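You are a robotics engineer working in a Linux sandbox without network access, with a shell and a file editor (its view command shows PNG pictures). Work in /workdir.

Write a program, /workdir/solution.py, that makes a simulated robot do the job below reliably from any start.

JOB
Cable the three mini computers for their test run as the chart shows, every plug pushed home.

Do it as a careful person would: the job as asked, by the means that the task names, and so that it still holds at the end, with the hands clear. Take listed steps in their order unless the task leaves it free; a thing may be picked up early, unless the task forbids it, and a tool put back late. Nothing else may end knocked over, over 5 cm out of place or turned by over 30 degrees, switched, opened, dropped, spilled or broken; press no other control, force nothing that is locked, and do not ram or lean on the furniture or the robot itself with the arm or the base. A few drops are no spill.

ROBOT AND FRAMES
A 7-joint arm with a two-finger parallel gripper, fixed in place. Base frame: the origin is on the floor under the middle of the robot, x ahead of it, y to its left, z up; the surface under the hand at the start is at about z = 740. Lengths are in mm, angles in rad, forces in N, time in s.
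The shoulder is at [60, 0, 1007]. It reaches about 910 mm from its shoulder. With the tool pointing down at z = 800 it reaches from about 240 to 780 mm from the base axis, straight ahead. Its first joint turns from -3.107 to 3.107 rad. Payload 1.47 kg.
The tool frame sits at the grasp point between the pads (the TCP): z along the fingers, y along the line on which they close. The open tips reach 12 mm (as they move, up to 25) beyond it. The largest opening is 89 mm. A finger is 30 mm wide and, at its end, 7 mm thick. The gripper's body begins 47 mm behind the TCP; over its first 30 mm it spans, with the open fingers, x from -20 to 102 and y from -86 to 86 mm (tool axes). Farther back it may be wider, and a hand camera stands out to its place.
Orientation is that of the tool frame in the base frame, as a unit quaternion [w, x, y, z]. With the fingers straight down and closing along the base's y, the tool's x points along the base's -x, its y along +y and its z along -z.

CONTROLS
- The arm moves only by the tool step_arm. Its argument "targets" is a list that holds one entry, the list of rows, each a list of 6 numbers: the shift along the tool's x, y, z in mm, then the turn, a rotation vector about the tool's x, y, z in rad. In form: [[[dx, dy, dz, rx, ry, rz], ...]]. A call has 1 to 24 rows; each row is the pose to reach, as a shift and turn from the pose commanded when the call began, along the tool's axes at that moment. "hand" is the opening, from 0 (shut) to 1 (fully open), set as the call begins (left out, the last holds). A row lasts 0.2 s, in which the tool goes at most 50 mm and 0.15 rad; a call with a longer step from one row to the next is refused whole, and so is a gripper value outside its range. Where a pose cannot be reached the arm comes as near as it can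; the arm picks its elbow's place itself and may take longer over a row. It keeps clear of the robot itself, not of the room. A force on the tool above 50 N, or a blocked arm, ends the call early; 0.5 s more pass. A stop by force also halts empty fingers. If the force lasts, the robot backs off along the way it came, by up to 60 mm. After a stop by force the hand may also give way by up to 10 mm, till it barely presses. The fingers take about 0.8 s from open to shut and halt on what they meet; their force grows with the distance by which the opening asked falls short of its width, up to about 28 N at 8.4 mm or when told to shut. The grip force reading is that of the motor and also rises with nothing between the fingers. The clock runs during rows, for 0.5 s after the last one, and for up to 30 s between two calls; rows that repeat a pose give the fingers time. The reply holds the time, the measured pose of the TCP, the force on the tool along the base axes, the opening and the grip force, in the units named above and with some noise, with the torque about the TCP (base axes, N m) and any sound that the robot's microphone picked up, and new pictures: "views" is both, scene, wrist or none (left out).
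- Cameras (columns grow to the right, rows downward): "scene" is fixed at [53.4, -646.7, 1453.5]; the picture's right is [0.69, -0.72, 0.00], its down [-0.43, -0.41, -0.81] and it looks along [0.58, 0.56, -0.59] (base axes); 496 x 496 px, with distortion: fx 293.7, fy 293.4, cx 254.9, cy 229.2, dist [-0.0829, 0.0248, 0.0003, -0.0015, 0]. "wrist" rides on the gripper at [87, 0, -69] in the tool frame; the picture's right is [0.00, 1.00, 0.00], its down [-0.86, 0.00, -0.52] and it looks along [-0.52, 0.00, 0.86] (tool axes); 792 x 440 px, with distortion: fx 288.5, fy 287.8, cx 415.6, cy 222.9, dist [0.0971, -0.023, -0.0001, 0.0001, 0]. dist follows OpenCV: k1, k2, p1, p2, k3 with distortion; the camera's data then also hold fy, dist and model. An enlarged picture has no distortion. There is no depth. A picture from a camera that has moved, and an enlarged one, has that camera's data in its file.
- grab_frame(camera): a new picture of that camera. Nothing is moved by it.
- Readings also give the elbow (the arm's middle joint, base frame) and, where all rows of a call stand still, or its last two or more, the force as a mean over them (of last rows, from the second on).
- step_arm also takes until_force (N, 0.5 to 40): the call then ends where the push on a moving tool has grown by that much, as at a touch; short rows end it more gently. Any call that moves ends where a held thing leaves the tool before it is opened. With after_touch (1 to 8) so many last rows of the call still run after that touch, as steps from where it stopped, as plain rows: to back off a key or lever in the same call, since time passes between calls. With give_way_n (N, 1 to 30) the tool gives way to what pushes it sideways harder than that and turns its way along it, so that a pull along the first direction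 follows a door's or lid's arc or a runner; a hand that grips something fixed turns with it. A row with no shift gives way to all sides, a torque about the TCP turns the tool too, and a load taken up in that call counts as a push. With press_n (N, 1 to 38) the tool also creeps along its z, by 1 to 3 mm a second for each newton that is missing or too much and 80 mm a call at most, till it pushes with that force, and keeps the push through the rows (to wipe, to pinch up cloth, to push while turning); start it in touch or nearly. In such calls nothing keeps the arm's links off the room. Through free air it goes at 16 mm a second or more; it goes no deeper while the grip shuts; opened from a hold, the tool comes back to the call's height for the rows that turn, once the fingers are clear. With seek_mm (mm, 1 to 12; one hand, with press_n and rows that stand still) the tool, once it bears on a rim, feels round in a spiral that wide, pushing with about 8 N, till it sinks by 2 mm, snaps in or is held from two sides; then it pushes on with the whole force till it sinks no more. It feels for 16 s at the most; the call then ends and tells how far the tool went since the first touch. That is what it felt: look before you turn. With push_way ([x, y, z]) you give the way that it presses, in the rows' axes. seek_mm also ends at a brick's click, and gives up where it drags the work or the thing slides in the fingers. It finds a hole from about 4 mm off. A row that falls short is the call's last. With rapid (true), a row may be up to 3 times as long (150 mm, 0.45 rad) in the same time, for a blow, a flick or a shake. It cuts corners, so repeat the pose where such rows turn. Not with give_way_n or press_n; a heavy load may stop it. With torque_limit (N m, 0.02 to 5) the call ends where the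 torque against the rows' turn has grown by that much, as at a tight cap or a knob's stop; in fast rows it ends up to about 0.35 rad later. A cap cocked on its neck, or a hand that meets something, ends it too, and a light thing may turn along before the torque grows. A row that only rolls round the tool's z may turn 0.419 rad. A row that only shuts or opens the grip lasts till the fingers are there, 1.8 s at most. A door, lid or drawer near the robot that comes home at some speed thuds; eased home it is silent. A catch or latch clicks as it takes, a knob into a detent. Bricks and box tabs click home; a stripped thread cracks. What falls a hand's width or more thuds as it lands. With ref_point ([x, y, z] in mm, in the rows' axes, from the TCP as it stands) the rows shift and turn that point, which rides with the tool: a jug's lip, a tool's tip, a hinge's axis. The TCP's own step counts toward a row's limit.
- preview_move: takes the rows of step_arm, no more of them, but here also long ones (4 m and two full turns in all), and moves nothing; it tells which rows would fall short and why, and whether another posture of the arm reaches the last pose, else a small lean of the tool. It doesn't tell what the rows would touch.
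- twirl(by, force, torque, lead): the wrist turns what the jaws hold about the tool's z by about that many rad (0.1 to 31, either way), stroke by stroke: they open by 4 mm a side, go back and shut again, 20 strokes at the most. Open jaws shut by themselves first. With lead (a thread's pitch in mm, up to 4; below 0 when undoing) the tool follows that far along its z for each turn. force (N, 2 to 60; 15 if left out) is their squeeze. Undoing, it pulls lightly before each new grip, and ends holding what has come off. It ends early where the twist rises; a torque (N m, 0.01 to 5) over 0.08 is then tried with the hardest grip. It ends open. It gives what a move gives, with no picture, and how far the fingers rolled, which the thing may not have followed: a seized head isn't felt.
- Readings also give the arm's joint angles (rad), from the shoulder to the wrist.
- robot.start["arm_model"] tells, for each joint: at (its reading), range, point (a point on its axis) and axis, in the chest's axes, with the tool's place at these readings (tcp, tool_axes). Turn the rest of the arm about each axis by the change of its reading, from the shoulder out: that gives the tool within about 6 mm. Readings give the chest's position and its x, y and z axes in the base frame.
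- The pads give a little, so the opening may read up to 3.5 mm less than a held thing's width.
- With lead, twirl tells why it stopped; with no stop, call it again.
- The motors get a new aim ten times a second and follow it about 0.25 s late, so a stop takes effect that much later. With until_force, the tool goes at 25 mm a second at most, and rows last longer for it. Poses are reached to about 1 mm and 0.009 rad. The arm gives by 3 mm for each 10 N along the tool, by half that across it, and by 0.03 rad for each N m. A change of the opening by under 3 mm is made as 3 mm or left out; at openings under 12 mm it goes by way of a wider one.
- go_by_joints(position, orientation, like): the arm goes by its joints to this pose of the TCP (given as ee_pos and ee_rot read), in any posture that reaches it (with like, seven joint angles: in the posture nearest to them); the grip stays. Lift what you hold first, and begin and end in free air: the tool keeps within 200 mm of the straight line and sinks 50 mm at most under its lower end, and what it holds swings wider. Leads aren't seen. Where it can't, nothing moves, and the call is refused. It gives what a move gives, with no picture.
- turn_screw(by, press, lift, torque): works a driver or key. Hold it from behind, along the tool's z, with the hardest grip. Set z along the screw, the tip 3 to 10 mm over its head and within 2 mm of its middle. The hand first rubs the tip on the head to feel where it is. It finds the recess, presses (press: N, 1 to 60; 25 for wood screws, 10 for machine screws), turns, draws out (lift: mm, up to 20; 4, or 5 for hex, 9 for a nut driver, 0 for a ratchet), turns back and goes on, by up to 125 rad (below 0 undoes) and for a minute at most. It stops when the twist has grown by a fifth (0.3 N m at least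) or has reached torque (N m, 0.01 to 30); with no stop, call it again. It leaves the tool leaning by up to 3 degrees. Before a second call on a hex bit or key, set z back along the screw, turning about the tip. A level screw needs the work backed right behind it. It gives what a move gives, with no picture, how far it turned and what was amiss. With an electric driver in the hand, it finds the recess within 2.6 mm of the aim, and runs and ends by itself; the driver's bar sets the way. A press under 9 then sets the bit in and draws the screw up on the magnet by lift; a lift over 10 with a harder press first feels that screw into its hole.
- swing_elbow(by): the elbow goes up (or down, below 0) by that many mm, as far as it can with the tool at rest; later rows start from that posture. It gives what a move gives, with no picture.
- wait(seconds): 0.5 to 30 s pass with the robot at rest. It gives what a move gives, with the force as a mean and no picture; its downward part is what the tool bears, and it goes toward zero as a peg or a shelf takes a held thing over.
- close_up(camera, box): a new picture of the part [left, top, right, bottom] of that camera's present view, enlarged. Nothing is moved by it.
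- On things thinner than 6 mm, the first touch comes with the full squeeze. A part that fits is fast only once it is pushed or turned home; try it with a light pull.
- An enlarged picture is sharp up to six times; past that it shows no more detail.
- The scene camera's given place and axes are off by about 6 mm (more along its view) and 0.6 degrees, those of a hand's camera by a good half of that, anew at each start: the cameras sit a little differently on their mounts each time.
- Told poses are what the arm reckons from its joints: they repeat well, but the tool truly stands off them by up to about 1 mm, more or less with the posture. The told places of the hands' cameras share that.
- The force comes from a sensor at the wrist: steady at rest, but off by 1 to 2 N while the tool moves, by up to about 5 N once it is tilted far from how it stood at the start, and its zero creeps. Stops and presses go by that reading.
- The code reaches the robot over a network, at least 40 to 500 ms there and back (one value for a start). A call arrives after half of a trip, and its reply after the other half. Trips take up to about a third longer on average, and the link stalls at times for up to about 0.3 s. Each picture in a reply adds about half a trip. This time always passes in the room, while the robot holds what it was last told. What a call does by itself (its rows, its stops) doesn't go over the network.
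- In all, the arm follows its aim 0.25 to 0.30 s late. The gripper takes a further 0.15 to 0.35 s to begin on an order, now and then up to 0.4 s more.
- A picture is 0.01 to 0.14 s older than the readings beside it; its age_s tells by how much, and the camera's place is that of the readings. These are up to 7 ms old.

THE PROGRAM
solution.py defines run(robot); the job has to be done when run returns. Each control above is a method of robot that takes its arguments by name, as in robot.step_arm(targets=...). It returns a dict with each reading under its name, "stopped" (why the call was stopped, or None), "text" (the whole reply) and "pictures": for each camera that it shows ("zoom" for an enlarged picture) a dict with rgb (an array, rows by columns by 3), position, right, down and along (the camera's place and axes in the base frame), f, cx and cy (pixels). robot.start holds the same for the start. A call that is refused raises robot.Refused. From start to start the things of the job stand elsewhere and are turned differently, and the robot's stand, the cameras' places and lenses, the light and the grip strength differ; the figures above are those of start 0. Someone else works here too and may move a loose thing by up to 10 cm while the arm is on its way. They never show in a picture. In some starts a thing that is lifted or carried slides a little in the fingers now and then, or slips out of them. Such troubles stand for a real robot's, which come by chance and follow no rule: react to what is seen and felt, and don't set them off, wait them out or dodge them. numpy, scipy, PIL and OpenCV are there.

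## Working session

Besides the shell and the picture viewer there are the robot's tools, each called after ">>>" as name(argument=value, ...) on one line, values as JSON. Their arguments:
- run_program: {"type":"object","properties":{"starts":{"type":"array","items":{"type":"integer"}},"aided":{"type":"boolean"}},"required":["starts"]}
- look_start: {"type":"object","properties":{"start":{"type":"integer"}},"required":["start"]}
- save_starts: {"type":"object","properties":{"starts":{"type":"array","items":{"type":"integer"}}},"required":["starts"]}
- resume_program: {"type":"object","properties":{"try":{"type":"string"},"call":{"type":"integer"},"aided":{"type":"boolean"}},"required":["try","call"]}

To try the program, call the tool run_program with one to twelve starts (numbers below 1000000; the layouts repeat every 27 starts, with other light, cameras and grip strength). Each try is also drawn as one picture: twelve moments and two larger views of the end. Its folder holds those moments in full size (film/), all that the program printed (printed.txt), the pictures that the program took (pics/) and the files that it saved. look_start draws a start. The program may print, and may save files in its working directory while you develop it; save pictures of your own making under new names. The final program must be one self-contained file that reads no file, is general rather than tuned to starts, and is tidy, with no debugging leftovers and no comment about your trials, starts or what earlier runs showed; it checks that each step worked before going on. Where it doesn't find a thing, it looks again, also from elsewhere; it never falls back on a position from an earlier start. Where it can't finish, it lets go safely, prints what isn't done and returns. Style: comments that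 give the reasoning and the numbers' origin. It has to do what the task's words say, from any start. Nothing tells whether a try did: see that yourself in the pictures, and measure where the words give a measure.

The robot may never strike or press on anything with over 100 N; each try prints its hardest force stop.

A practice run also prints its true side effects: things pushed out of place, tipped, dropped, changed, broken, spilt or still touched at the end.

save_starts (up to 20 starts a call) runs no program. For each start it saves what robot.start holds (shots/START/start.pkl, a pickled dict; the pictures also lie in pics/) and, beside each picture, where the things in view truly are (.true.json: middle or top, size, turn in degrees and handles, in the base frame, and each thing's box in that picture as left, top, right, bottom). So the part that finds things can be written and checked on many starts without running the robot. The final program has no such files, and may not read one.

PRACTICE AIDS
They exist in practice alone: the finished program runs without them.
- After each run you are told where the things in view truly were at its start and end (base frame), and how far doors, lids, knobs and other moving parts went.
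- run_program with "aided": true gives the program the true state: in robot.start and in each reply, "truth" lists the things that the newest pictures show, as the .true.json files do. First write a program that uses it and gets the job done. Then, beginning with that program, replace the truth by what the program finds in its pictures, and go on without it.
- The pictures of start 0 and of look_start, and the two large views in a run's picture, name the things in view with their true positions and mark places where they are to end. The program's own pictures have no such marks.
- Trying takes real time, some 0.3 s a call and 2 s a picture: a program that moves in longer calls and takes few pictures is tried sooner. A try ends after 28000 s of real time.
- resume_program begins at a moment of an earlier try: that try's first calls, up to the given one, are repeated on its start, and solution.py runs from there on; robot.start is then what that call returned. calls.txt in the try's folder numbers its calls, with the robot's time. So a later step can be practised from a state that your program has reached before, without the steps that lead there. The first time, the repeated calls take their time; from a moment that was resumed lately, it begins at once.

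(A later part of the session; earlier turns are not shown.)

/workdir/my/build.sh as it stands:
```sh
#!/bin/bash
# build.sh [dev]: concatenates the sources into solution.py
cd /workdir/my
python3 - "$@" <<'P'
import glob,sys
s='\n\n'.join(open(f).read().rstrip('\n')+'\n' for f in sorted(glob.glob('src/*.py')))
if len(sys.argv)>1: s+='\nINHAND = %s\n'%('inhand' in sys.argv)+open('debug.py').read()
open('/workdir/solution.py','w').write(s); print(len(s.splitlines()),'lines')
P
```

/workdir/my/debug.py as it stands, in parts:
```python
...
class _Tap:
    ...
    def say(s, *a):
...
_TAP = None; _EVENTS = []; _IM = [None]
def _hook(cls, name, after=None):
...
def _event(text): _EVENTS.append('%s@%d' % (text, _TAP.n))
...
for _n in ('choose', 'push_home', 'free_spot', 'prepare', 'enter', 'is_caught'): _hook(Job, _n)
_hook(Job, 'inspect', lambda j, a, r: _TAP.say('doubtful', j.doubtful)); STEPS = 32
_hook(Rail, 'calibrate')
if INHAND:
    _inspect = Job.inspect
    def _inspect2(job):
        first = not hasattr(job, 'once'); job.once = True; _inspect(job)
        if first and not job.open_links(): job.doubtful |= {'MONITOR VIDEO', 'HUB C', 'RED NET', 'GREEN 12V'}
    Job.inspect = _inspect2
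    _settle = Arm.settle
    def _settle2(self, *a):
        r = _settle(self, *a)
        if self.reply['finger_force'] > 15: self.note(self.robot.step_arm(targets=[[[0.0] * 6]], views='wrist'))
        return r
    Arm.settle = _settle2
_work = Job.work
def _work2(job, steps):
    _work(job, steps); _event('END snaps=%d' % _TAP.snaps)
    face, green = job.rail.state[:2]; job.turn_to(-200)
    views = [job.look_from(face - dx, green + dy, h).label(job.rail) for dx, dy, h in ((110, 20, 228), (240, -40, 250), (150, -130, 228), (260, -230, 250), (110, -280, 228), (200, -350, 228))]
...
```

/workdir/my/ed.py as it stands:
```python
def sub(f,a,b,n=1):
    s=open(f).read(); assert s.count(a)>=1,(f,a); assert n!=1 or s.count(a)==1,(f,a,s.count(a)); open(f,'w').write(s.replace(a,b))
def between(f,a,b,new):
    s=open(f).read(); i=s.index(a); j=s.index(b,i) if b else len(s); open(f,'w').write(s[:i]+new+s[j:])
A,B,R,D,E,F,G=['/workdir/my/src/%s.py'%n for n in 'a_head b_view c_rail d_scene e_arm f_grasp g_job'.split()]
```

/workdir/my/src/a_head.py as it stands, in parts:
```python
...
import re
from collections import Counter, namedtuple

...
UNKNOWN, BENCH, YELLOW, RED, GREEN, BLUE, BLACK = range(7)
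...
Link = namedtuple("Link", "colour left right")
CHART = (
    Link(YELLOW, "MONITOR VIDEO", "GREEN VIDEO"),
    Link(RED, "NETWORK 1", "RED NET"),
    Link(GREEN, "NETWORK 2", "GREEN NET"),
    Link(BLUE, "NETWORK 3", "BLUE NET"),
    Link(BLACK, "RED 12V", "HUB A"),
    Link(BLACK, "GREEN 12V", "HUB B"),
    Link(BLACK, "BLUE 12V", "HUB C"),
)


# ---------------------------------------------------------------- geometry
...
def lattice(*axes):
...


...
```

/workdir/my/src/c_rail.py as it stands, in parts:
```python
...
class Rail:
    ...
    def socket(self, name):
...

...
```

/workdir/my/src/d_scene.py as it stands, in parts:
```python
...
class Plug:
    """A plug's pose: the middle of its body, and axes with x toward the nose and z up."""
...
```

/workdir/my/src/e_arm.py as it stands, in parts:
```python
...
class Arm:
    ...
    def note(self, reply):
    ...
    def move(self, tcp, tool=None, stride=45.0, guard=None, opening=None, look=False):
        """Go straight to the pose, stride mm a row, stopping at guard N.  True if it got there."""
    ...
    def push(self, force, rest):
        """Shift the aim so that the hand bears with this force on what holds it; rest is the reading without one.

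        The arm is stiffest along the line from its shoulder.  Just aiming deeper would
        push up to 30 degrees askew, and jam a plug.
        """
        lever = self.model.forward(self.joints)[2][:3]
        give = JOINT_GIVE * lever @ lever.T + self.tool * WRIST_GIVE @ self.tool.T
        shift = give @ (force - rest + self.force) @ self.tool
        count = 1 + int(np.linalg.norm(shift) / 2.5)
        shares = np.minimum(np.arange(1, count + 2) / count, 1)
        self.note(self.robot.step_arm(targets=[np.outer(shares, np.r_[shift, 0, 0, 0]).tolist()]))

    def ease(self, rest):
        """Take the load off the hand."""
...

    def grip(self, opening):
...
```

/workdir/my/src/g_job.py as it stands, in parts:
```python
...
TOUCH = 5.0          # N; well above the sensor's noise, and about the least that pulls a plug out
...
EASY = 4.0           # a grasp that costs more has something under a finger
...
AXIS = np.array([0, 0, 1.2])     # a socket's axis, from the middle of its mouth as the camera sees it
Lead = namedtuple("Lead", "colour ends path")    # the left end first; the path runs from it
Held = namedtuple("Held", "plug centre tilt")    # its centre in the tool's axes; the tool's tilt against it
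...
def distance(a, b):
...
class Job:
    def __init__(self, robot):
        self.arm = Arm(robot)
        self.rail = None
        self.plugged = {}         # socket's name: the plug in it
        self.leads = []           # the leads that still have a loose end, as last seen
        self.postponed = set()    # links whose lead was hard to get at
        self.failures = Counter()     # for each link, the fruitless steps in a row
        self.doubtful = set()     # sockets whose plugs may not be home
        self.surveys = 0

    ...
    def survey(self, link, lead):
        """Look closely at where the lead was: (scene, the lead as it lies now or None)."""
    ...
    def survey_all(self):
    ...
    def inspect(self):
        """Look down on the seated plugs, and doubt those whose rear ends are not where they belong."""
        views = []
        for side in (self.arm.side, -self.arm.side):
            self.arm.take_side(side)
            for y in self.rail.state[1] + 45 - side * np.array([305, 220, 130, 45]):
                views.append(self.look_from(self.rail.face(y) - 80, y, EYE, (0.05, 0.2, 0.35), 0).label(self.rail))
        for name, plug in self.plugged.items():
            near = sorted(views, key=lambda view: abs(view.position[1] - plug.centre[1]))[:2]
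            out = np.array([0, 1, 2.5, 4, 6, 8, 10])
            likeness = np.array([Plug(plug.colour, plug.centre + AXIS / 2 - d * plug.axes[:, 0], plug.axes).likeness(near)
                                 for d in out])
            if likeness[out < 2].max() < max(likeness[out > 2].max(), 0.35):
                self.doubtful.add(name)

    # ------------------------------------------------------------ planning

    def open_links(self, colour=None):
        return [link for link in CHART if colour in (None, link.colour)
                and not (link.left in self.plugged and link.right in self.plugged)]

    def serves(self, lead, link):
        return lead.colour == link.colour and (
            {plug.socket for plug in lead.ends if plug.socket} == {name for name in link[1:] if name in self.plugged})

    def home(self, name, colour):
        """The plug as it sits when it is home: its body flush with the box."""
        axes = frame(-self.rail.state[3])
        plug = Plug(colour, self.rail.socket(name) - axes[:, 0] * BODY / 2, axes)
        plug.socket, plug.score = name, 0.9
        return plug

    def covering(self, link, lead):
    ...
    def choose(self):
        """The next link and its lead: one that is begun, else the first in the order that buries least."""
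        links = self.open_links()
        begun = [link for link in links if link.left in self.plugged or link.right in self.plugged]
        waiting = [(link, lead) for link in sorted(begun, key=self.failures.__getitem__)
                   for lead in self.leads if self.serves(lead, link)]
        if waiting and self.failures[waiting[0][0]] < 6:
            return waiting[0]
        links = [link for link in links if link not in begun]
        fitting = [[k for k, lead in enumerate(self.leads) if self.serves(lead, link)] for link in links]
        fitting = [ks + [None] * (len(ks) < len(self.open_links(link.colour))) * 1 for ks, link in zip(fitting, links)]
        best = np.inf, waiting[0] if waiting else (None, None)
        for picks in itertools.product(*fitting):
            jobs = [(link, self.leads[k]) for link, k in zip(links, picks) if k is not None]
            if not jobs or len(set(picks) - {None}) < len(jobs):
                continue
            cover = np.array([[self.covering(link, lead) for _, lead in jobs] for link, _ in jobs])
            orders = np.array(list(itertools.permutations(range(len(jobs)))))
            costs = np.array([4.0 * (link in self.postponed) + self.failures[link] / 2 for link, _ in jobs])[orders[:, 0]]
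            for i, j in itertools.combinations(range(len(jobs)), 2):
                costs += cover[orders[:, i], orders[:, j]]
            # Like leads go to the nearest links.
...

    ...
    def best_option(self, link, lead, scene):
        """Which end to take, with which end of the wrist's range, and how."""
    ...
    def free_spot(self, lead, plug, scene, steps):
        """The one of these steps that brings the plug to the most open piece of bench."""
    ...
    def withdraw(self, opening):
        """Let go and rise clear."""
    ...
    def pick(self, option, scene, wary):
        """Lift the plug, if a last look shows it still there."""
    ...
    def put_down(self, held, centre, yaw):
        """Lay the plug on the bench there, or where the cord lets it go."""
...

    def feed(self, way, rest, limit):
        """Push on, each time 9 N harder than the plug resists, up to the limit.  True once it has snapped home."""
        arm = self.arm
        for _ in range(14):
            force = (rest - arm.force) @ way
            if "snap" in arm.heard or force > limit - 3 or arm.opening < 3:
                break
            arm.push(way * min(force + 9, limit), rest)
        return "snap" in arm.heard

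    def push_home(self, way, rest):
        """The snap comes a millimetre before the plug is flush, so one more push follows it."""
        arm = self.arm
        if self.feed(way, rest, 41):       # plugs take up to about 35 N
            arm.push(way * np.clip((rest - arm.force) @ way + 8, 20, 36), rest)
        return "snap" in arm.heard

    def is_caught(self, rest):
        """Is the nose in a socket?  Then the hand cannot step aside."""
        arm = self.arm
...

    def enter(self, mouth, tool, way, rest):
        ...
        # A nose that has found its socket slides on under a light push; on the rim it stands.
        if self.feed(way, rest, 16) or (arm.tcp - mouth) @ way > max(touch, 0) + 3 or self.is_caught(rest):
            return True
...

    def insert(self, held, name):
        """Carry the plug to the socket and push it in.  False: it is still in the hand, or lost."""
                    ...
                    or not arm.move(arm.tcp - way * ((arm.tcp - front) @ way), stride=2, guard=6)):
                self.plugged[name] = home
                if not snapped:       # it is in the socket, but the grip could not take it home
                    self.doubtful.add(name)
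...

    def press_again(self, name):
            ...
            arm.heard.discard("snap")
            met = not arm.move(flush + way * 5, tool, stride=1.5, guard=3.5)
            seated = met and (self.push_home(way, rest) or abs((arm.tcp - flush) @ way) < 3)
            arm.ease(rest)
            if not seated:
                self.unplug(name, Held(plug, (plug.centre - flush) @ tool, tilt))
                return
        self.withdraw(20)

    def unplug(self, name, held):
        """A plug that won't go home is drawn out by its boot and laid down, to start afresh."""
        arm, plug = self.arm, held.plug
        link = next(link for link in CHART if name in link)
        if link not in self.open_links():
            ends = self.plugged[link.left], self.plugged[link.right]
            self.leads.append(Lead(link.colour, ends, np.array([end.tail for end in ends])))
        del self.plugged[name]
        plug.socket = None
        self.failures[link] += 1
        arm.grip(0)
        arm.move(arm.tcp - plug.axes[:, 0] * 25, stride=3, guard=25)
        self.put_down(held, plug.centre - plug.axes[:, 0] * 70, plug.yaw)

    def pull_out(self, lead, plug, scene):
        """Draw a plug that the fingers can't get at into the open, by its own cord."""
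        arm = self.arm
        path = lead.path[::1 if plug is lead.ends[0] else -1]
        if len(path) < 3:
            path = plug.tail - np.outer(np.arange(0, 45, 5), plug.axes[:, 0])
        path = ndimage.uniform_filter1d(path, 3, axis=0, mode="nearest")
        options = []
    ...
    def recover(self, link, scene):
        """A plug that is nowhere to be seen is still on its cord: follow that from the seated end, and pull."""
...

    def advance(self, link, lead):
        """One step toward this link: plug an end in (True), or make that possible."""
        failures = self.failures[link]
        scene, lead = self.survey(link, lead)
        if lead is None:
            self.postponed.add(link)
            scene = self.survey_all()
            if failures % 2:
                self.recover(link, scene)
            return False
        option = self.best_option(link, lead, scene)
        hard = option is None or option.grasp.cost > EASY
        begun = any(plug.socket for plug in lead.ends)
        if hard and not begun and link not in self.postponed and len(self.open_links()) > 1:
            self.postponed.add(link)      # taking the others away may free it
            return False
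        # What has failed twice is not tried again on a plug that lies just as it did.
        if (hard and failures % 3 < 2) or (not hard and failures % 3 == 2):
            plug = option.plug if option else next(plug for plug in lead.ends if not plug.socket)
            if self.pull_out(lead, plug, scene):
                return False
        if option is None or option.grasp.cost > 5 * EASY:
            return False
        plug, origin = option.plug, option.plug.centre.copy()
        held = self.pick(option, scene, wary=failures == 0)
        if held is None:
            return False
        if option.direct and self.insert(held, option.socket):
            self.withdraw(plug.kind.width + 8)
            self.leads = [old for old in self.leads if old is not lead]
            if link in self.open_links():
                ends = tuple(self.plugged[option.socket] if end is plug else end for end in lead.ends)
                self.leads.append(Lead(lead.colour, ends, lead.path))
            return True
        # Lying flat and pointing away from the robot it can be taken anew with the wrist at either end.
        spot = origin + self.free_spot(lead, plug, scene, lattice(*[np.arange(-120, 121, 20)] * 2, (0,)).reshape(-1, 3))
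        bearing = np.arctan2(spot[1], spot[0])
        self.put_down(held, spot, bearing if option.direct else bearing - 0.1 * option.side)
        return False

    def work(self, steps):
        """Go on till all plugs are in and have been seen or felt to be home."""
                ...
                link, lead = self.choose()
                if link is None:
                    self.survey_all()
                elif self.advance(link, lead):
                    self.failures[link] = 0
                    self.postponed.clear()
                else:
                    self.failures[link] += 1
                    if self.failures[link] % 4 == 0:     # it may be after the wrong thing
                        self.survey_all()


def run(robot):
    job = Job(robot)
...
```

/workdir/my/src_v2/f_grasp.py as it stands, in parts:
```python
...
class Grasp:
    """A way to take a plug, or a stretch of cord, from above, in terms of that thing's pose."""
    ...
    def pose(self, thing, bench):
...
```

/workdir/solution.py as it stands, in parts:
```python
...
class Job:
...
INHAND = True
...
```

```bash
cd /workdir/my && cp -r src src_v3 && cat > p1.py <<'P'
from ed import *
sub(G,'''        self.failures = Counter()     # for each link, the fruitless steps in a row
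''','''        self.tried = defaultdict(list)    # for each link, its fruitless steps since the last success
''')
sub(A,'from collections import Counter, namedtuple','from collections import defaultdict, namedtuple')
between(G,'''        for name, plug in self.plugged.items():
            near = sorted''','''    # ------------------------------------------------------------ planning''','''        out = np.array([0, 1, 2.5, 4, 6, 8, 10])
        for link in CHART:
            for name in link[1:]:
                plug = self.home(name, link.colour)
                near = sorted(views, key=lambda view: abs(view.position[1] - plug.centre[1]))[:2]
                likeness = np.array([Plug(plug.colour, plug.centre + AXIS / 2 - d * plug.axes[:, 0], plug.axes).likeness(near)
                                     for d in out])
                if name not in self.plugged and likeness.max() > 0.6:      # it has stuck there unnoticed
                    self.seat(link, plug)
                    self.doubtful.add(name)
                elif name in self.plugged and likeness[out < 2].max() < max(likeness[out > 2].max(), 0.35):
                    self.doubtful.add(name)

    def seat(self, link, plug, loose=None):
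        """Note that the plug sits in its socket; loose is the end of a lead that it was before."""
        if loose is None:
            loose = min((end for lead in self.leads if self.serves(lead, link) for end in lead.ends if not end.socket),
                        key=lambda end: distance(end, plug), default=None)
        self.plugged[plug.socket] = plug
        leads = [lead._replace(ends=tuple(plug if end is loose else end for end in lead.ends)) for lead in self.leads]
        self.leads = [lead for lead in leads if not all(end.socket for end in lead.ends)]

''')
sub(G,'''sorted(begun, key=self.failures.__getitem__)''','''sorted(begun, key=lambda link: len(self.tried[link]))''')
sub(G,'''if waiting and self.failures[waiting[0][0]] < 6:''','''if waiting and len(self.tried[waiting[0][0]]) < 6:''')
sub(G,'''+ self.failures[link] / 2 for link''','''+ len(self.tried[link]) / 2 for link''')
between(G,'''    def feed(self''','''    def is_caught''','''    def feed(self, way, rest, limit):
        """Push on, each time 9 N harder than the plug resists, up to the limit.  True once it has snapped home."""
        arm = self.arm
        for _ in range(14):
            force = (rest - arm.force) @ way
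            if "snap" in arm.heard or force > limit or arm.opening < 3:
                break
            if not arm.push(way * min(force + 9, limit + 4), rest):
                break
        return "snap" in arm.heard

    def push_home(self, way, rest):
        """The snap comes a millimetre before the plug is flush, so one more push follows it."""
        arm = self.arm
        if self.feed(way, rest, 36.5):       # plugs take up to about 35 N
            arm.push(way * np.clip((rest - arm.force) @ way + 8, 20, 36), rest)
        return "snap" in arm.heard

''')
sub(G,'self.feed(way, rest, 16)','self.feed(way, rest, 13)')
sub(E,'''        self.note(self.robot.step_arm(targets=[np.outer(shares, np.r_[shift, 0, 0, 0]).tolist()]))
''','''        self.note(self.robot.step_arm(targets=[np.outer(shares, np.r_[shift, 0, 0, 0]).tolist()]))
        return not self.reply["stopped"]
''')
sub(G,'''                self.plugged[name] = home
''','''                self.seat(LINK_OF[name], home, held.plug)
''')
sub(A,'''    Link(BLACK, "BLUE 12V", "HUB C"),
)
''','''    Link(BLACK, "BLUE 12V", "HUB C"),
)
LINK_OF = {name: link for link in CHART for name in link[1:]}
''')
sub(G,'''        for link in CHART:
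            for name in link[1:]:
                plug = self.home(name, link.colour)
                near = sorted(views, key=lambda view: abs(view.position[1] - plug.centre[1]))[:2]
                likeness = np.array([Plug(plug.colour, plug.centre + AXIS / 2 - d * plug.axes[:, 0], plug.axes).likeness(near)
                                     for d in out])
                if name not in self.plugged and likeness.max() > 0.6:      # it has stuck there unnoticed
                    self.seat(link, plug)
                    self.doubtful.add(name)
                elif name in self.plugged and likeness[out < 2].max() < max(likeness[out > 2].max(), 0.35):
                    self.doubtful.add(name)

    def seat(self, link, plug, loose=None):
        """Note that the plug sits in its socket; loose is the end of a lead that it was before."""
        if loose is None:
            loose = min((end for lead in self.leads if self.serves(lead, link) for end in lead.ends if not end.socket),
                        key=lambda end: distance(end, plug), default=None)
''','''        for name, link in LINK_OF.items():
            plug = self.home(name, link.colour)
            near = sorted(views, key=lambda view: abs(view.position[1] - plug.centre[1]))[:2]
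            likeness = np.array([Plug(plug.colour, plug.centre + AXIS / 2 - d * plug.axes[:, 0], plug.axes).likeness(near)
                                 for d in out])
            if name not in self.plugged and likeness.max() > 0.6:      # a plug has stuck there unnoticed
                ends = [end for lead in self.leads if self.serves(lead, link) for end in lead.ends if not end.socket]
                self.seat(plug, min(ends, key=lambda end: distance(end, plug), default=None))
                self.doubtful.add(name)
            elif name in self.plugged and likeness[out < 2].max() < max(likeness[out > 2].max(), 0.35):
                self.doubtful.add(name)

    def seat(self, plug, loose):
        """Note that the loose end of a lead is now this plug in its socket."""
''')
sub(G,'self.seat(LINK_OF[name], home, held.plug)','self.seat(home, held.plug)')
between(G,'''            met = not arm.move(flush''','''    def pull_out''','''            met = not arm.move(flush + way * 5, tool, stride=1.5, guard=3.5)
            snapped = met and self.push_home(way, rest)
            arm.ease(rest)
            # The pads let the fingers get 1 to 3 mm past the rear face of a plug that is home.
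            if not snapped and not (met and (arm.tcp - flush) @ way > -1):
                self.unplug(plug, tilt)
                return
        self.withdraw(20)

    def unplug(self, plug, tilt):
        """A plug that won't go home is drawn out and laid down, to start afresh."""
        arm, link, way = self.arm, LINK_OF[plug.socket], plug.axes[:, 0]
        if link not in self.open_links():
            ends = self.plugged[link.left], self.plugged[link.right]
            self.leads.append(Lead(link.colour, ends, np.array([end.tail for end in ends])))
        del self.plugged[plug.socket]
        plug.socket = None
        self.tried[link].append("press")
        tcp, tool = Grasp(6.5, (4, 4), tilt, False).pose(plug, self.rail.bench)
        arm.grip(plug.kind.width + 8)
        arm.move(tcp, tool, stride=3, guard=TOUCH)
        arm.grip(0)
        held = Held(plug, (plug.centre - arm.tcp) @ arm.tool, tilt)
        if arm.move(arm.tcp - way * 30, stride=3, guard=35):
            self.put_down(held, plug.centre - way * 70, plug.yaw)
        else:
            self.withdraw(plug.kind.width + 8)

''')
between(G,'''    def advance(self''','''    def work(self''','''    def advance(self, link, lead):
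        """One step toward this link: plug an end in, or make that possible.  Returns what it did."""
        tried = self.tried[link]
        scene, lead = self.survey(link, lead)
        if lead is None:
            self.postponed.add(link)
            scene = self.survey_all()
            if tried.count("search") % 3 == 1:
                self.inspect()
            elif tried.count("search") % 3 == 2:
                self.recover(link, scene)
            return "search"
        option = self.best_option(link, lead, scene)
        hard = option is None or option.grasp.cost > EASY
        begun = any(plug.socket for plug in lead.ends)
        if hard and not begun and link not in self.postponed and len(self.open_links()) > 1:
            self.postponed.add(link)      # taking the others away may free it
            return "wait"
        # A plug that is hard to get at is pulled into the open; but what has not helped twice gives way to the other.
        if tried[-2:] == ["pick"] * 2 or (hard and tried[-2:] != ["pull"] * 2):
            plug = option.plug if option else next(plug for plug in lead.ends if not plug.socket)
            if self.pull_out(lead, plug, scene):
                return "pull"
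        if option is None or option.grasp.cost > 5 * EASY:
            return "wait"
        plug, origin = option.plug, option.plug.centre.copy()
        held = self.pick(option, scene, wary="pick" not in tried)
        if held and option.direct and self.insert(held, option.socket):
            self.withdraw(plug.kind.width + 8)
            return "plug"
        if held:
            # Lying flat and pointing away from the robot it can be taken anew with the wrist at either end.
            steps = lattice(*[np.arange(-120, 121, 20)] * 2, (0,)).reshape(-1, 3)
            spot = origin + self.free_spot(lead, plug, scene, steps)
            bearing = np.arctan2(spot[1], spot[0])
            self.put_down(held, spot, bearing if option.direct else bearing - 0.1 * option.side)
        return "pick"

''')
between(G,'''                if link is None:
                    self.survey_all()''','''def run(robot)''','''                if link is None:
                    self.survey_all()
                    continue
                self.tried[link].append(self.advance(link, lead))
                if self.tried[link][-1] == "plug":
                    self.tried[link].clear()
                    self.postponed.clear()
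                elif len(self.tried[link]) % 4 == 0:     # it may be after the wrong thing
                    self.survey_all()


''')
P
python3 p1.py && sed -n '/def work/,$p' src/g_job.py && grep -n "failures" src/*.py
```

```text
    def work(self, steps):
        """Go on till all plugs are in and have been seen or felt to be home."""
        inspected = False
        for _ in range(steps):
            if self.doubtful:
                self.press_again(self.doubtful.pop())
            elif "pop" in self.arm.heard or not (self.open_links() or inspected):
                self.arm.heard.discard("pop")
                self.inspect()
                inspected = True
            elif not self.open_links():
                return
            else:
                inspected = False
                link, lead = self.choose()
                if link is None:
                    self.survey_all()
                    continue
                self.tried[link].append(self.advance(link, lead))
                if self.tried[link][-1] == "plug":
                    self.tried[link].clear()
                    self.postponed.clear()
                elif len(self.tried[link]) % 4 == 0:     # it may be after the wrong thing
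                    self.survey_all()


def run(robot):
    job = Job(robot)
    try:
        if job.prepare():
            job.work(STEPS)
    except robot.Refused as refusal:
        print(f"Stopped, because a move was refused: {refusal}")
        job.arm.grip(min(job.arm.opening + 10, FULLY_OPEN))
    job.arm.move(np.r_[job.arm.tcp[:2], 950])
    job.arm.move(np.array([380.0, job.arm.tcp[1] / 2, 1000.0]))
    for link in job.open_links():
        print(f"Not done: {link.left} to {link.right}")
    for name in job.doubtful:
        print(f"Not sure to be home: the plug in {name}")
```

```bash
cd /workdir/my && cat > p2.py <<'P'
from ed import *
between('debug.py','if INHAND:','_work = Job.work','''if INHAND:
    _ph = Job.push_home; _ins = Job.insert; _cnt = [0, False]
    def _ins2(job, *a):
        _cnt[0] += 1; _cnt[1] = _cnt[0] in (2, 5, 11); r = _ins(job, *a); _cnt[1] = False; return r
    Job.insert = _ins2
    _feed = Job.feed
    def _feed2(job, way, rest, limit):
        if _cnt[1]: _event('FORCED-short'); return 'snap' in job.arm.heard
        return _feed(job, way, rest, limit)
    Job.feed = _feed2
    _inspect = Job.inspect
    def _inspect2(job):
        first = not hasattr(job, 'once') and not job.open_links(); _inspect(job)
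        if first: job.once = True; job.doubtful |= {'GREEN 12V', 'NETWORK 2'}
    Job.inspect = _inspect2
''')
sub('debug.py','STEPS = 32','STEPS = 40')
sub('debug.py',"_hook(Job, 'inspect', lambda j, a, r: _TAP.say('doubtful', j.doubtful))","_hook(Job, 'inspect', lambda j, a, r: (_TAP.say('doubtful', j.doubtful), j.doubtful and _event('doubt:' + ','.join(j.doubtful))))")
P
python3 p2.py && ./build.sh dev inhand && python3 -c "
import ast;ast.parse(open('/workdir/solution.py').read())" && python3 -m pyflakes /workdir/solution.py 2>/dev/null | head
```

```text
1621 lines
```

>>> run_program(starts=[41,42,43,44])

```text
start 41: the program ran to its end; ended at 2992 s after 1076 calls; force stops 0; side effects: none; picture: runs/013_start41/film.png
truly, at the start (base frame, mm): yellow video lead middle [512.0, 402.0, 743.0]; yellow video plug middle [634.0, 361.0, 746.0], turned -118.0 degrees; yellow video plug middle [615.0, 324.0, 746.0], turned -118.0 degrees; red network lead middle [513.0, 296.0, 743.0]; red network plug middle [630.0, 266.0, 746.0], turned -115.0 degrees; red network plug middle [612.0, 228.0, 746.0], turned -115.0 degrees; green network lead middle [447.0, 131.0, 743.0]; green network plug middle [568.0, 130.0, 746.0], turned -100.0 degrees; green network plug middle [560.0, 88.0, 746.0], turned -100.0 degrees; blue network lead middle [520.0, -108.0, 744.0]; blue network plug middle [622.0, -45.0, 746.0], turned -69.0 degrees; blue network plug middle [638.0, -83.0, 746.0], turned -70.0 degrees; black power lead middle [443.0, -140.0, 743.0]; black power plug middle [561.0, -128.0, 746.0], turned -92.0 degrees; black power plug middle [559.0, -169.0, 746.0], turned -92.0 degrees; black power lead middle [499.0, -268.0, 745.0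]
truly, at the end (base frame, mm): yellow video lead middle [589.0, 141.0, 780.0]; yellow video plug middle [665.0, 325.0, 788.0], turned -89.0 degrees; yellow video plug middle [665.0, -42.0, 788.0], turned -91.0 degrees; red network lead middle [554.0, 180.0, 764.0]; red network plug middle [667.0, 248.0, 788.0], turned -89.0 degrees; green network lead middle [567.0, 100.0, 763.0]; green network plug middle [667.0, 212.0, 788.0], turned -90.0 degrees; green network plug middle [667.0, -6.0, 788.0], turned -90.0 degrees; blue network lead middle [587.0, 21.0, 771.0]; blue network plug middle [667.0, 175.0, 788.0], turned -88.0 degrees; blue network plug middle [667.0, -132.0, 788.0], turned -92.0 degrees; black power lead middle [496.0, 4.0, 747.0]; black power plug middle [583.0, -82.0, 749.0], turned -163.0 degrees; black power plug middle [487.0, -125.0, 747.0], turned -152.0 degrees; black power lead middle [553.0, -272.0, 766.0]; black power plug middle [665.0, -205.0, 787.0], turned -89.0 degrees
Not done: RED 12V to HUB A
calls 1076 clock 2992.0 FORCED-short@74 FORCED-short@76 put_down@95 unplug@95 press_again@95 pull_out@180 FORCED-short@199 FORCED-short@201 press_again@223 put_down@270 pull_out@353 pull_out@372 FORCED-short@447 FORCED-short@449 insert-fail@453 put_down@459 put_down@509 put_down@542 pull_out@564 seek@588 press_again@612 put_down@661 survey_all@679 put_down@700 pull_out@722 put_down@746 put_down@770 survey_all@788 pull_out@807 put_down@831 put_down@855 pull_out@877 survey_all@892 put_down@913 put_down@937 pull_out@959 put_down@983 survey_all@998 put_down@1019 pull_out@1041 put_down@1065 END snaps=12@1065 black:A4803,B5,C4

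start 42: the program ran to its end; ended at 1483 s after 607 calls; force stops 0; side effects: none; picture: runs/013_start42/film.png
truly, at the start (base frame, mm): yellow video lead middle [417.0, 254.0, 743.0]; yellow video plug middle [542.0, 286.0, 746.0], turned -85.0 degrees; yellow video plug middle [546.0, 244.0, 746.0], turned -85.0 degrees; red network lead middle [388.0, 112.0, 745.0]; red network plug middle [491.0, 177.0, 747.0], turned -69.0 degrees; red network plug middle [506.0, 136.0, 747.0], turned -66.0 degrees; green network lead middle [506.0, 138.0, 743.0]; green network plug middle [628.0, 137.0, 746.0], turned -99.0 degrees; green network plug middle [618.0, 96.0, 746.0], turned -104.0 degrees; blue network lead middle [485.0, 71.0, 743.0]; blue network plug middle [596.0, 30.0, 746.0], turned -122.0 degrees; blue network plug middle [579.0, -9.0, 746.0], turned -121.0 degrees; black power lead middle [511.0, -163.0, 743.0]; black power plug middle [624.0, -126.0, 746.0], turned -82.0 degrees; black power plug middle [630.0, -168.0, 746.0], turned -82.0 degrees; black power lead middle [482.0, -252.0, 743.0]
truly, at the end (base frame, mm): yellow video lead middle [591.0, 141.0, 776.0]; yellow video plug middle [665.0, 325.0, 788.0], turned -89.0 degrees; yellow video plug middle [665.0, -41.0, 788.0], turned -91.0 degrees; red network lead middle [553.0, 187.0, 767.0]; red network plug middle [667.0, 248.0, 788.0], turned -90.0 degrees; green network lead middle [565.0, 107.0, 763.0]; green network plug middle [667.0, 212.0, 788.0], turned -90.0 degrees; blue network lead middle [597.0, 24.0, 765.0]; blue network plug middle [667.0, 176.0, 788.0], turned -89.0 degrees; blue network plug middle [667.0, -133.0, 788.0], turned -89.0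 degrees; black power lead middle [586.0, -106.0, 776.0]; black power plug middle [665.0, -263.0, 788.0], turned -92.0 degrees; black power lead middle [569.0, -180.0, 765.0]; black power plug middle [665.0, -77.0, 788.0], turned -91.0 degrees; black power plug middle [665.0, -300.0, 788.0], turned -89.0 degrees; black power lead middle [553.0, -266.0, 767.0]
calls 607 clock 1482.6 FORCED-short@77 FORCED-short@79 press_again@104 FORCED-short@185 seek@188 FORCED-short@190 press_again@214 FORCED-short@386 FORCED-short@388 insert-fail@391 put_down@397 pull_out@494 pull_out@510 press_again@578 press_again@596 END snaps=14@596 black:A7,B7,C4

start 43: the program ran to its end; ended at 1382 s after 652 calls; force stops 0; side effects: none; picture: runs/013_start43/film.png
truly, at the start (base frame, mm): yellow video lead middle [478.0, 273.0, 743.0]; yellow video plug middle [582.0, 336.0, 746.0], turned -55.0 degrees; yellow video plug middle [606.0, 302.0, 746.0], turned -55.0 degrees; red network lead middle [381.0, 207.0, 743.0]; red network plug middle [500.0, 227.0, 746.0], turned -90.0 degrees; red network plug middle [500.0, 185.0, 746.0], turned -90.0 degrees; green network lead middle [490.0, 156.0, 743.0]; green network plug middle [613.0, 149.0, 746.0], turned -121.0 degrees; green network plug middle [592.0, 113.0, 746.0], turned -121.0 degrees; blue network lead middle [482.0, 56.0, 743.0]; blue network plug middle [600.0, 30.0, 746.0], turned -112.0 degrees; blue network plug middle [584.0, -9.0, 746.0], turned -112.0 degrees; black power lead middle [427.0, -134.0, 743.0]; black power plug middle [539.0, -92.0, 746.0], turned -80.0 degrees; black power plug middle [546.0, -134.0, 746.0], turned -80.0 degrees; black power lead middle [520.0, -239.0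, 743.0]
truly, at the end (base frame, mm): yellow video lead middle [620.0, 194.0, 784.0]; yellow video plug middle [665.0, 375.0, 788.0], turned -88.0 degrees; yellow video plug middle [665.0, 9.0, 788.0], turned -91.0 degrees; red network lead middle [553.0, 235.0, 767.0]; red network plug middle [667.0, 298.0, 788.0], turned -90.0 degrees; red network plug middle [667.0, 171.0, 788.0], turned -90.0 degrees; green network lead middle [576.0, 141.0, 782.0]; green network plug middle [667.0, 262.0, 788.0], turned -90.0 degrees; green network plug middle [667.0, 44.0, 788.0], turned -91.0 degrees; blue network lead middle [588.0, 70.0, 771.0]; blue network plug middle [667.0, 226.0, 788.0], turned -89.0 degrees; blue network plug middle [667.0, -82.0, 788.0], turned -91.0 degrees; black power lead middle [586.0, -57.0, 776.0]; black power plug middle [665.0, 99.0, 788.0], turned -89.0 degrees; black power plug middle [665.0, -213.0, 788.0], turned -92.0 degrees; black power lead middle [570.0, -124.0, 764.0]
calls 652 clock 1381.9 FORCED-short@70 FORCED-short@72 put_down@91 unplug@91 press_again@91 pull_out@107 FORCED-short@178 FORCED-short@180 press_again@205 take-fail@307 pick-fail@307 FORCED-short@378 seek@381 FORCED-short@383 press_again@406 pull_out@452 pull_out@526 pull_out@542 take-fail@560 pick-fail@560 press_again@624 press_again@641 END snaps=14@641 black:A5,B7,C4

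start 44: the program ran to its end; ended at 1579 s after 692 calls; force stops 1, the hardest at 50 N; side effects: none; picture: runs/013_start44/film.png
truly, at the start (base frame, mm): yellow video lead middle [427.0, 338.0, 743.0]; yellow video plug middle [555.0, 346.0, 746.0], turned -96.0 degrees; yellow video plug middle [551.0, 305.0, 746.0], turned -96.0 degrees; red network lead middle [416.0, 221.0, 743.0]; red network plug middle [533.0, 193.0, 746.0], turned -114.0 degrees; red network plug middle [516.0, 154.0, 746.0], turned -114.0 degrees; green network lead middle [518.0, 52.0, 743.0]; green network plug middle [634.0, 84.0, 746.0], turned -85.0 degrees; green network plug middle [638.0, 43.0, 746.0], turned -85.0 degrees; blue network lead middle [514.0, -28.0, 743.0]; blue network plug middle [629.0, 7.0, 746.0], turned -83.0 degrees; blue network plug middle [634.0, -35.0, 746.0], turned -83.0 degrees; black power lead middle [521.0, -158.0, 743.0]; black power plug middle [631.0, -111.0, 746.0], turned -77.0 degrees; black power plug middle [641.0, -152.0, 746.0], turned -77.0 degrees; black power lead middle [477.0, -299.0, 744.0]
truly, at the end (base frame, mm): yellow video lead middle [590.0, 141.0, 781.0]; yellow video plug middle [665.0, 325.0, 788.0], turned -89.0 degrees; yellow video plug middle [665.0, -41.0, 788.0], turned -91.0 degrees; red network lead middle [554.0, 181.0, 764.0]; red network plug middle [667.0, 248.0, 788.0], turned -89.0 degrees; red network plug middle [667.0, 121.0, 788.0], turned -90.0 degrees; green network lead middle [577.0, 96.0, 766.0]; green network plug middle [667.0, 212.0, 788.0], turned -90.0 degrees; green network plug middle [667.0, -6.0, 788.0], turned -90.0 degrees; blue network lead middle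 [586.0, 28.0, 778.0]; blue network plug middle [667.0, 176.0, 788.0], turned -89.0 degrees; blue network plug middle [667.0, -132.0, 788.0], turned -91.0 degrees; black power lead middle [595.0, -106.0, 768.0]; black power plug middle [665.0, -263.0, 788.0], turned -92.0 degrees; black power lead middle [590.0, -213.0, 764.0]; black power plug middle [665.0, -205.0, 788.0], turned -90.0 degrees
calls 692 clock 1578.7 FORCED-short@70 FORCED-short@72 press_again@95 press_again@176 FORCED-short@195 FORCED-short@197 insert-fail@201 put_down@207 take-fail@223 pick-fail@223 take-fail@293 pick-fail@293 pull_out@312 pull_out@409 pull_out@428 FORCED-short@447 FORCED-short@449 insert-fail@452 put_down@458 pull_out@546 press_again@662 press_again@681 END snaps=14@681 black:A7,A1326,C7
```

```bash
cd /workdir/my; python3 tr.py 013_start41 640 790 top | cut -c1-230
```

```text
take_stock(6 views, (6), -117.20) -> (scene, (Lead(<black [589.9 -85.8 748.4] y-72 p-10 r4 s0.72 > <black [ 461.5 -148.5  746. ] y-81 p0 r-0 s0.96 > n79)))
option  (4.55, <black [ 461.5 -148.5  746. ] y-81 p0 r-0 s0.96 >, HUB A, -1, <grasp c0.4 b6 (5, 5) t0.08  e[0. 0.]>, False)
take(<black [ 461.6 -148.4  746. ] y-81 p0 r-0 s0.97 >, <grasp c0.4 b6 (5, 5) t0.08  e[0. 0.]>) -> ([-6.9 -0.  21.2], 0.08)
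free_spot(Lead(<black [589.9 -85.8 748.4] y-72 p-10 r4 s0.72 > <black [ 461.6 -148.4  746. ] y-81 p0 r-0 s0.97 > n79), <black [ 461.6 -148.4  746. ] y-81 p0 r-0 s0.97 >, scene, array) -> [-40 -40   0]
put_down([-6.9 -0.  21.2], 0.08), [ 421.5 -188.5  746. ], -0.32) -> None
take_stock(12 views, (2, 3, 4, 5, 6)) -> (scene, (Lead(<black [589.2 -86.4 748.5] y-71 p-12 r2 s0.65 > <black [ 487. -165.  746.] y-62 p-0 r0 s0.87 > n79)))
survey_all() -> scene
take_stock(6 views, (6), -125.69) -> (scene, (Lead(<black [590.9 -86.7 746. ] y-81 p-0 r0 s0.71 > <black [ 487.2 -165.4  746. ] y-62 p-0 r0 s0.91 > n80)))
option  (4.23, <black [ 487.2 -165.4  746. ] y-62 p-0 r0 s0.91 >, HUB A, -1, <grasp c0.2 b6 (5, 5) t0.08  e[0. 0.]>, False)
take(<black [ 487.2 -165.2  746. ] y-62 p-0 r0 s0.91 >, <grasp c0.2 b6 (5, 5) t0.08  e[0. 0.]>) -> ([-6.9 -0.  22.1], 0.08)
free_spot(Lead(<black [590.9 -86.7 746. ] y-81 p-0 r0 s0.71 > <black [ 487.2 -165.2  746. ] y-62 p-0 r0 s0.91 > n80), <black [ 487.2 -165.2  746. ] y-62 p-0 r0 s0.91 >, scene, array) -> [-40 -40   0]
put_down([-6.9 -0.  22.1], 0.08), [ 447.2 -205.4  746. ], -0.33) -> None
take_stock(6 views, (6), -146.27) -> (scene, (Lead(<black [589.7 -86.6 748.4] y-74 p-11 r1 s0.81 > <black [ 469.8 -189.8  746. ] y-68 p-0 r-0 s0.95 > n78)))
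option  (4.23, <black [ 469.8 -189.8  746. ] y-68 p-0 r-0 s0.95 >, HUB A, -1, <grasp c0.2 b6 (5, 5) t0.08  e[0. 0.]>, False)
free_spot(Lead(<black [589.7 -86.6 748.4] y-74 p-11 r1 s0.81 > <black [ 469.8 -189.8  746. ] y-68 p-0 r-0 s0.95 > n78), <black [ 469.8 -189.8  746. ] y-68 p-0 r-0 s0.95 >, scene, array) -> [ 5.9 59.7  0. ]
take(<black [ 454.1 -146.7  746. ] y-78 p-0 r0 s0.00 >, <grasp c0.4 b0 (5, 5) t0.08  e[0. 0.]>) -> ([-0.4 -0.  20.8], 0.08)
pull_out(Lead(<black [589.7 -86.6 748.4] y-74 p-11 r1 s0.81 > <black [ 475.5 -130.3  746. ] y-68 p-0 r-0 s0.95 > n78), <black [ 475.5 -130.3  746. ] y-68 p-0 r-0 s0.95 >, scene) -> True
take_stock(6 views, (6), -108.45) -> (scene, (Lead(<black [587.9 -85.9 749. ] y-71 p-12 r7 s0.68 > <black [ 470.  -132.2  746. ] y-75 p-0 r0 s0.96 > n79)))
option  (4.56, <black [ 470.  -132.2  746. ] y-75 p-0 r0 s0.96 >, HUB A, -1, <grasp c0.4 b6 (5, 5) t0.08  e[0. 0.]>, False)
take(<black [ 470.1 -132.   746. ] y-75 p-0 r0 s0.96 >, <grasp c0.4 b6 (5, 5) t0.08  e[0. 0.]>) -> ([-6.9 -0.  21.2], 0.08)
free_spot(Lead(<black [587.9 -85.9 749. ] y-71 p-12 r7 s0.68 > <black [ 470.1 -132.   746. ] y-75 p-0 r0 s0.96 > n79), <black [ 470.1 -132.   746. ] y-75 p-0 r0 s0.96 >, scene, array) -> [-40 -40   0]
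put_down([-6.9 -0.  21.2], 0.08), [ 430.  -172.2  746. ], -0.28) -> None
take_stock(6 views, (6), -129.06) -> (scene, (Lead(<black [587.3 -86.  748.5] y-74 p-12 r5 s0.87 > <black [ 465.9 -164.5  746. ] y-67 p-0 r-0 s0.96 > n79)))
option  (4.30, <black [ 465.9 -164.5  746. ] y-67 p-0 r-0 s0.96 >, HUB A, -1, <grasp c0.2 b6 (5, 5) t0.08  e[0. 0.]>, False)
take(<black [ 465.9 -164.4  746. ] y-67 p-0 r-0 s0.97 >, <grasp c0.2 b6 (5, 5) t0.08  e[0. 0.]>) -> ([-6.7 -0.  21.5], 0.08)
free_spot(Lead(<black [587.3 -86.  748.5] y-74 p-12 r5 s0.87 > <black [ 465.9 -164.4  746. ] y-67 p-0 r-0 s0.97 > n79), <black [ 465.9 -164.4  746. ] y-67 p-0 r-0 s0.97 >, scene, array) -> [-40 -40   0]
put_down([-6.7 -0.  21.5], 0.08), [ 425.9 -204.5  746. ], -0.35) -> None
take_stock(12 views, (2, 3, 4, 5, 6)) -> (scene, (Lead(<black [587.8 -85.6 748.8] y-71 p-14 r1 s0.62 > <black [ 426.1 -173.3  746. ] y-81 p-0 r-0 s0.93 > n79)))
survey_all() -> scene
```

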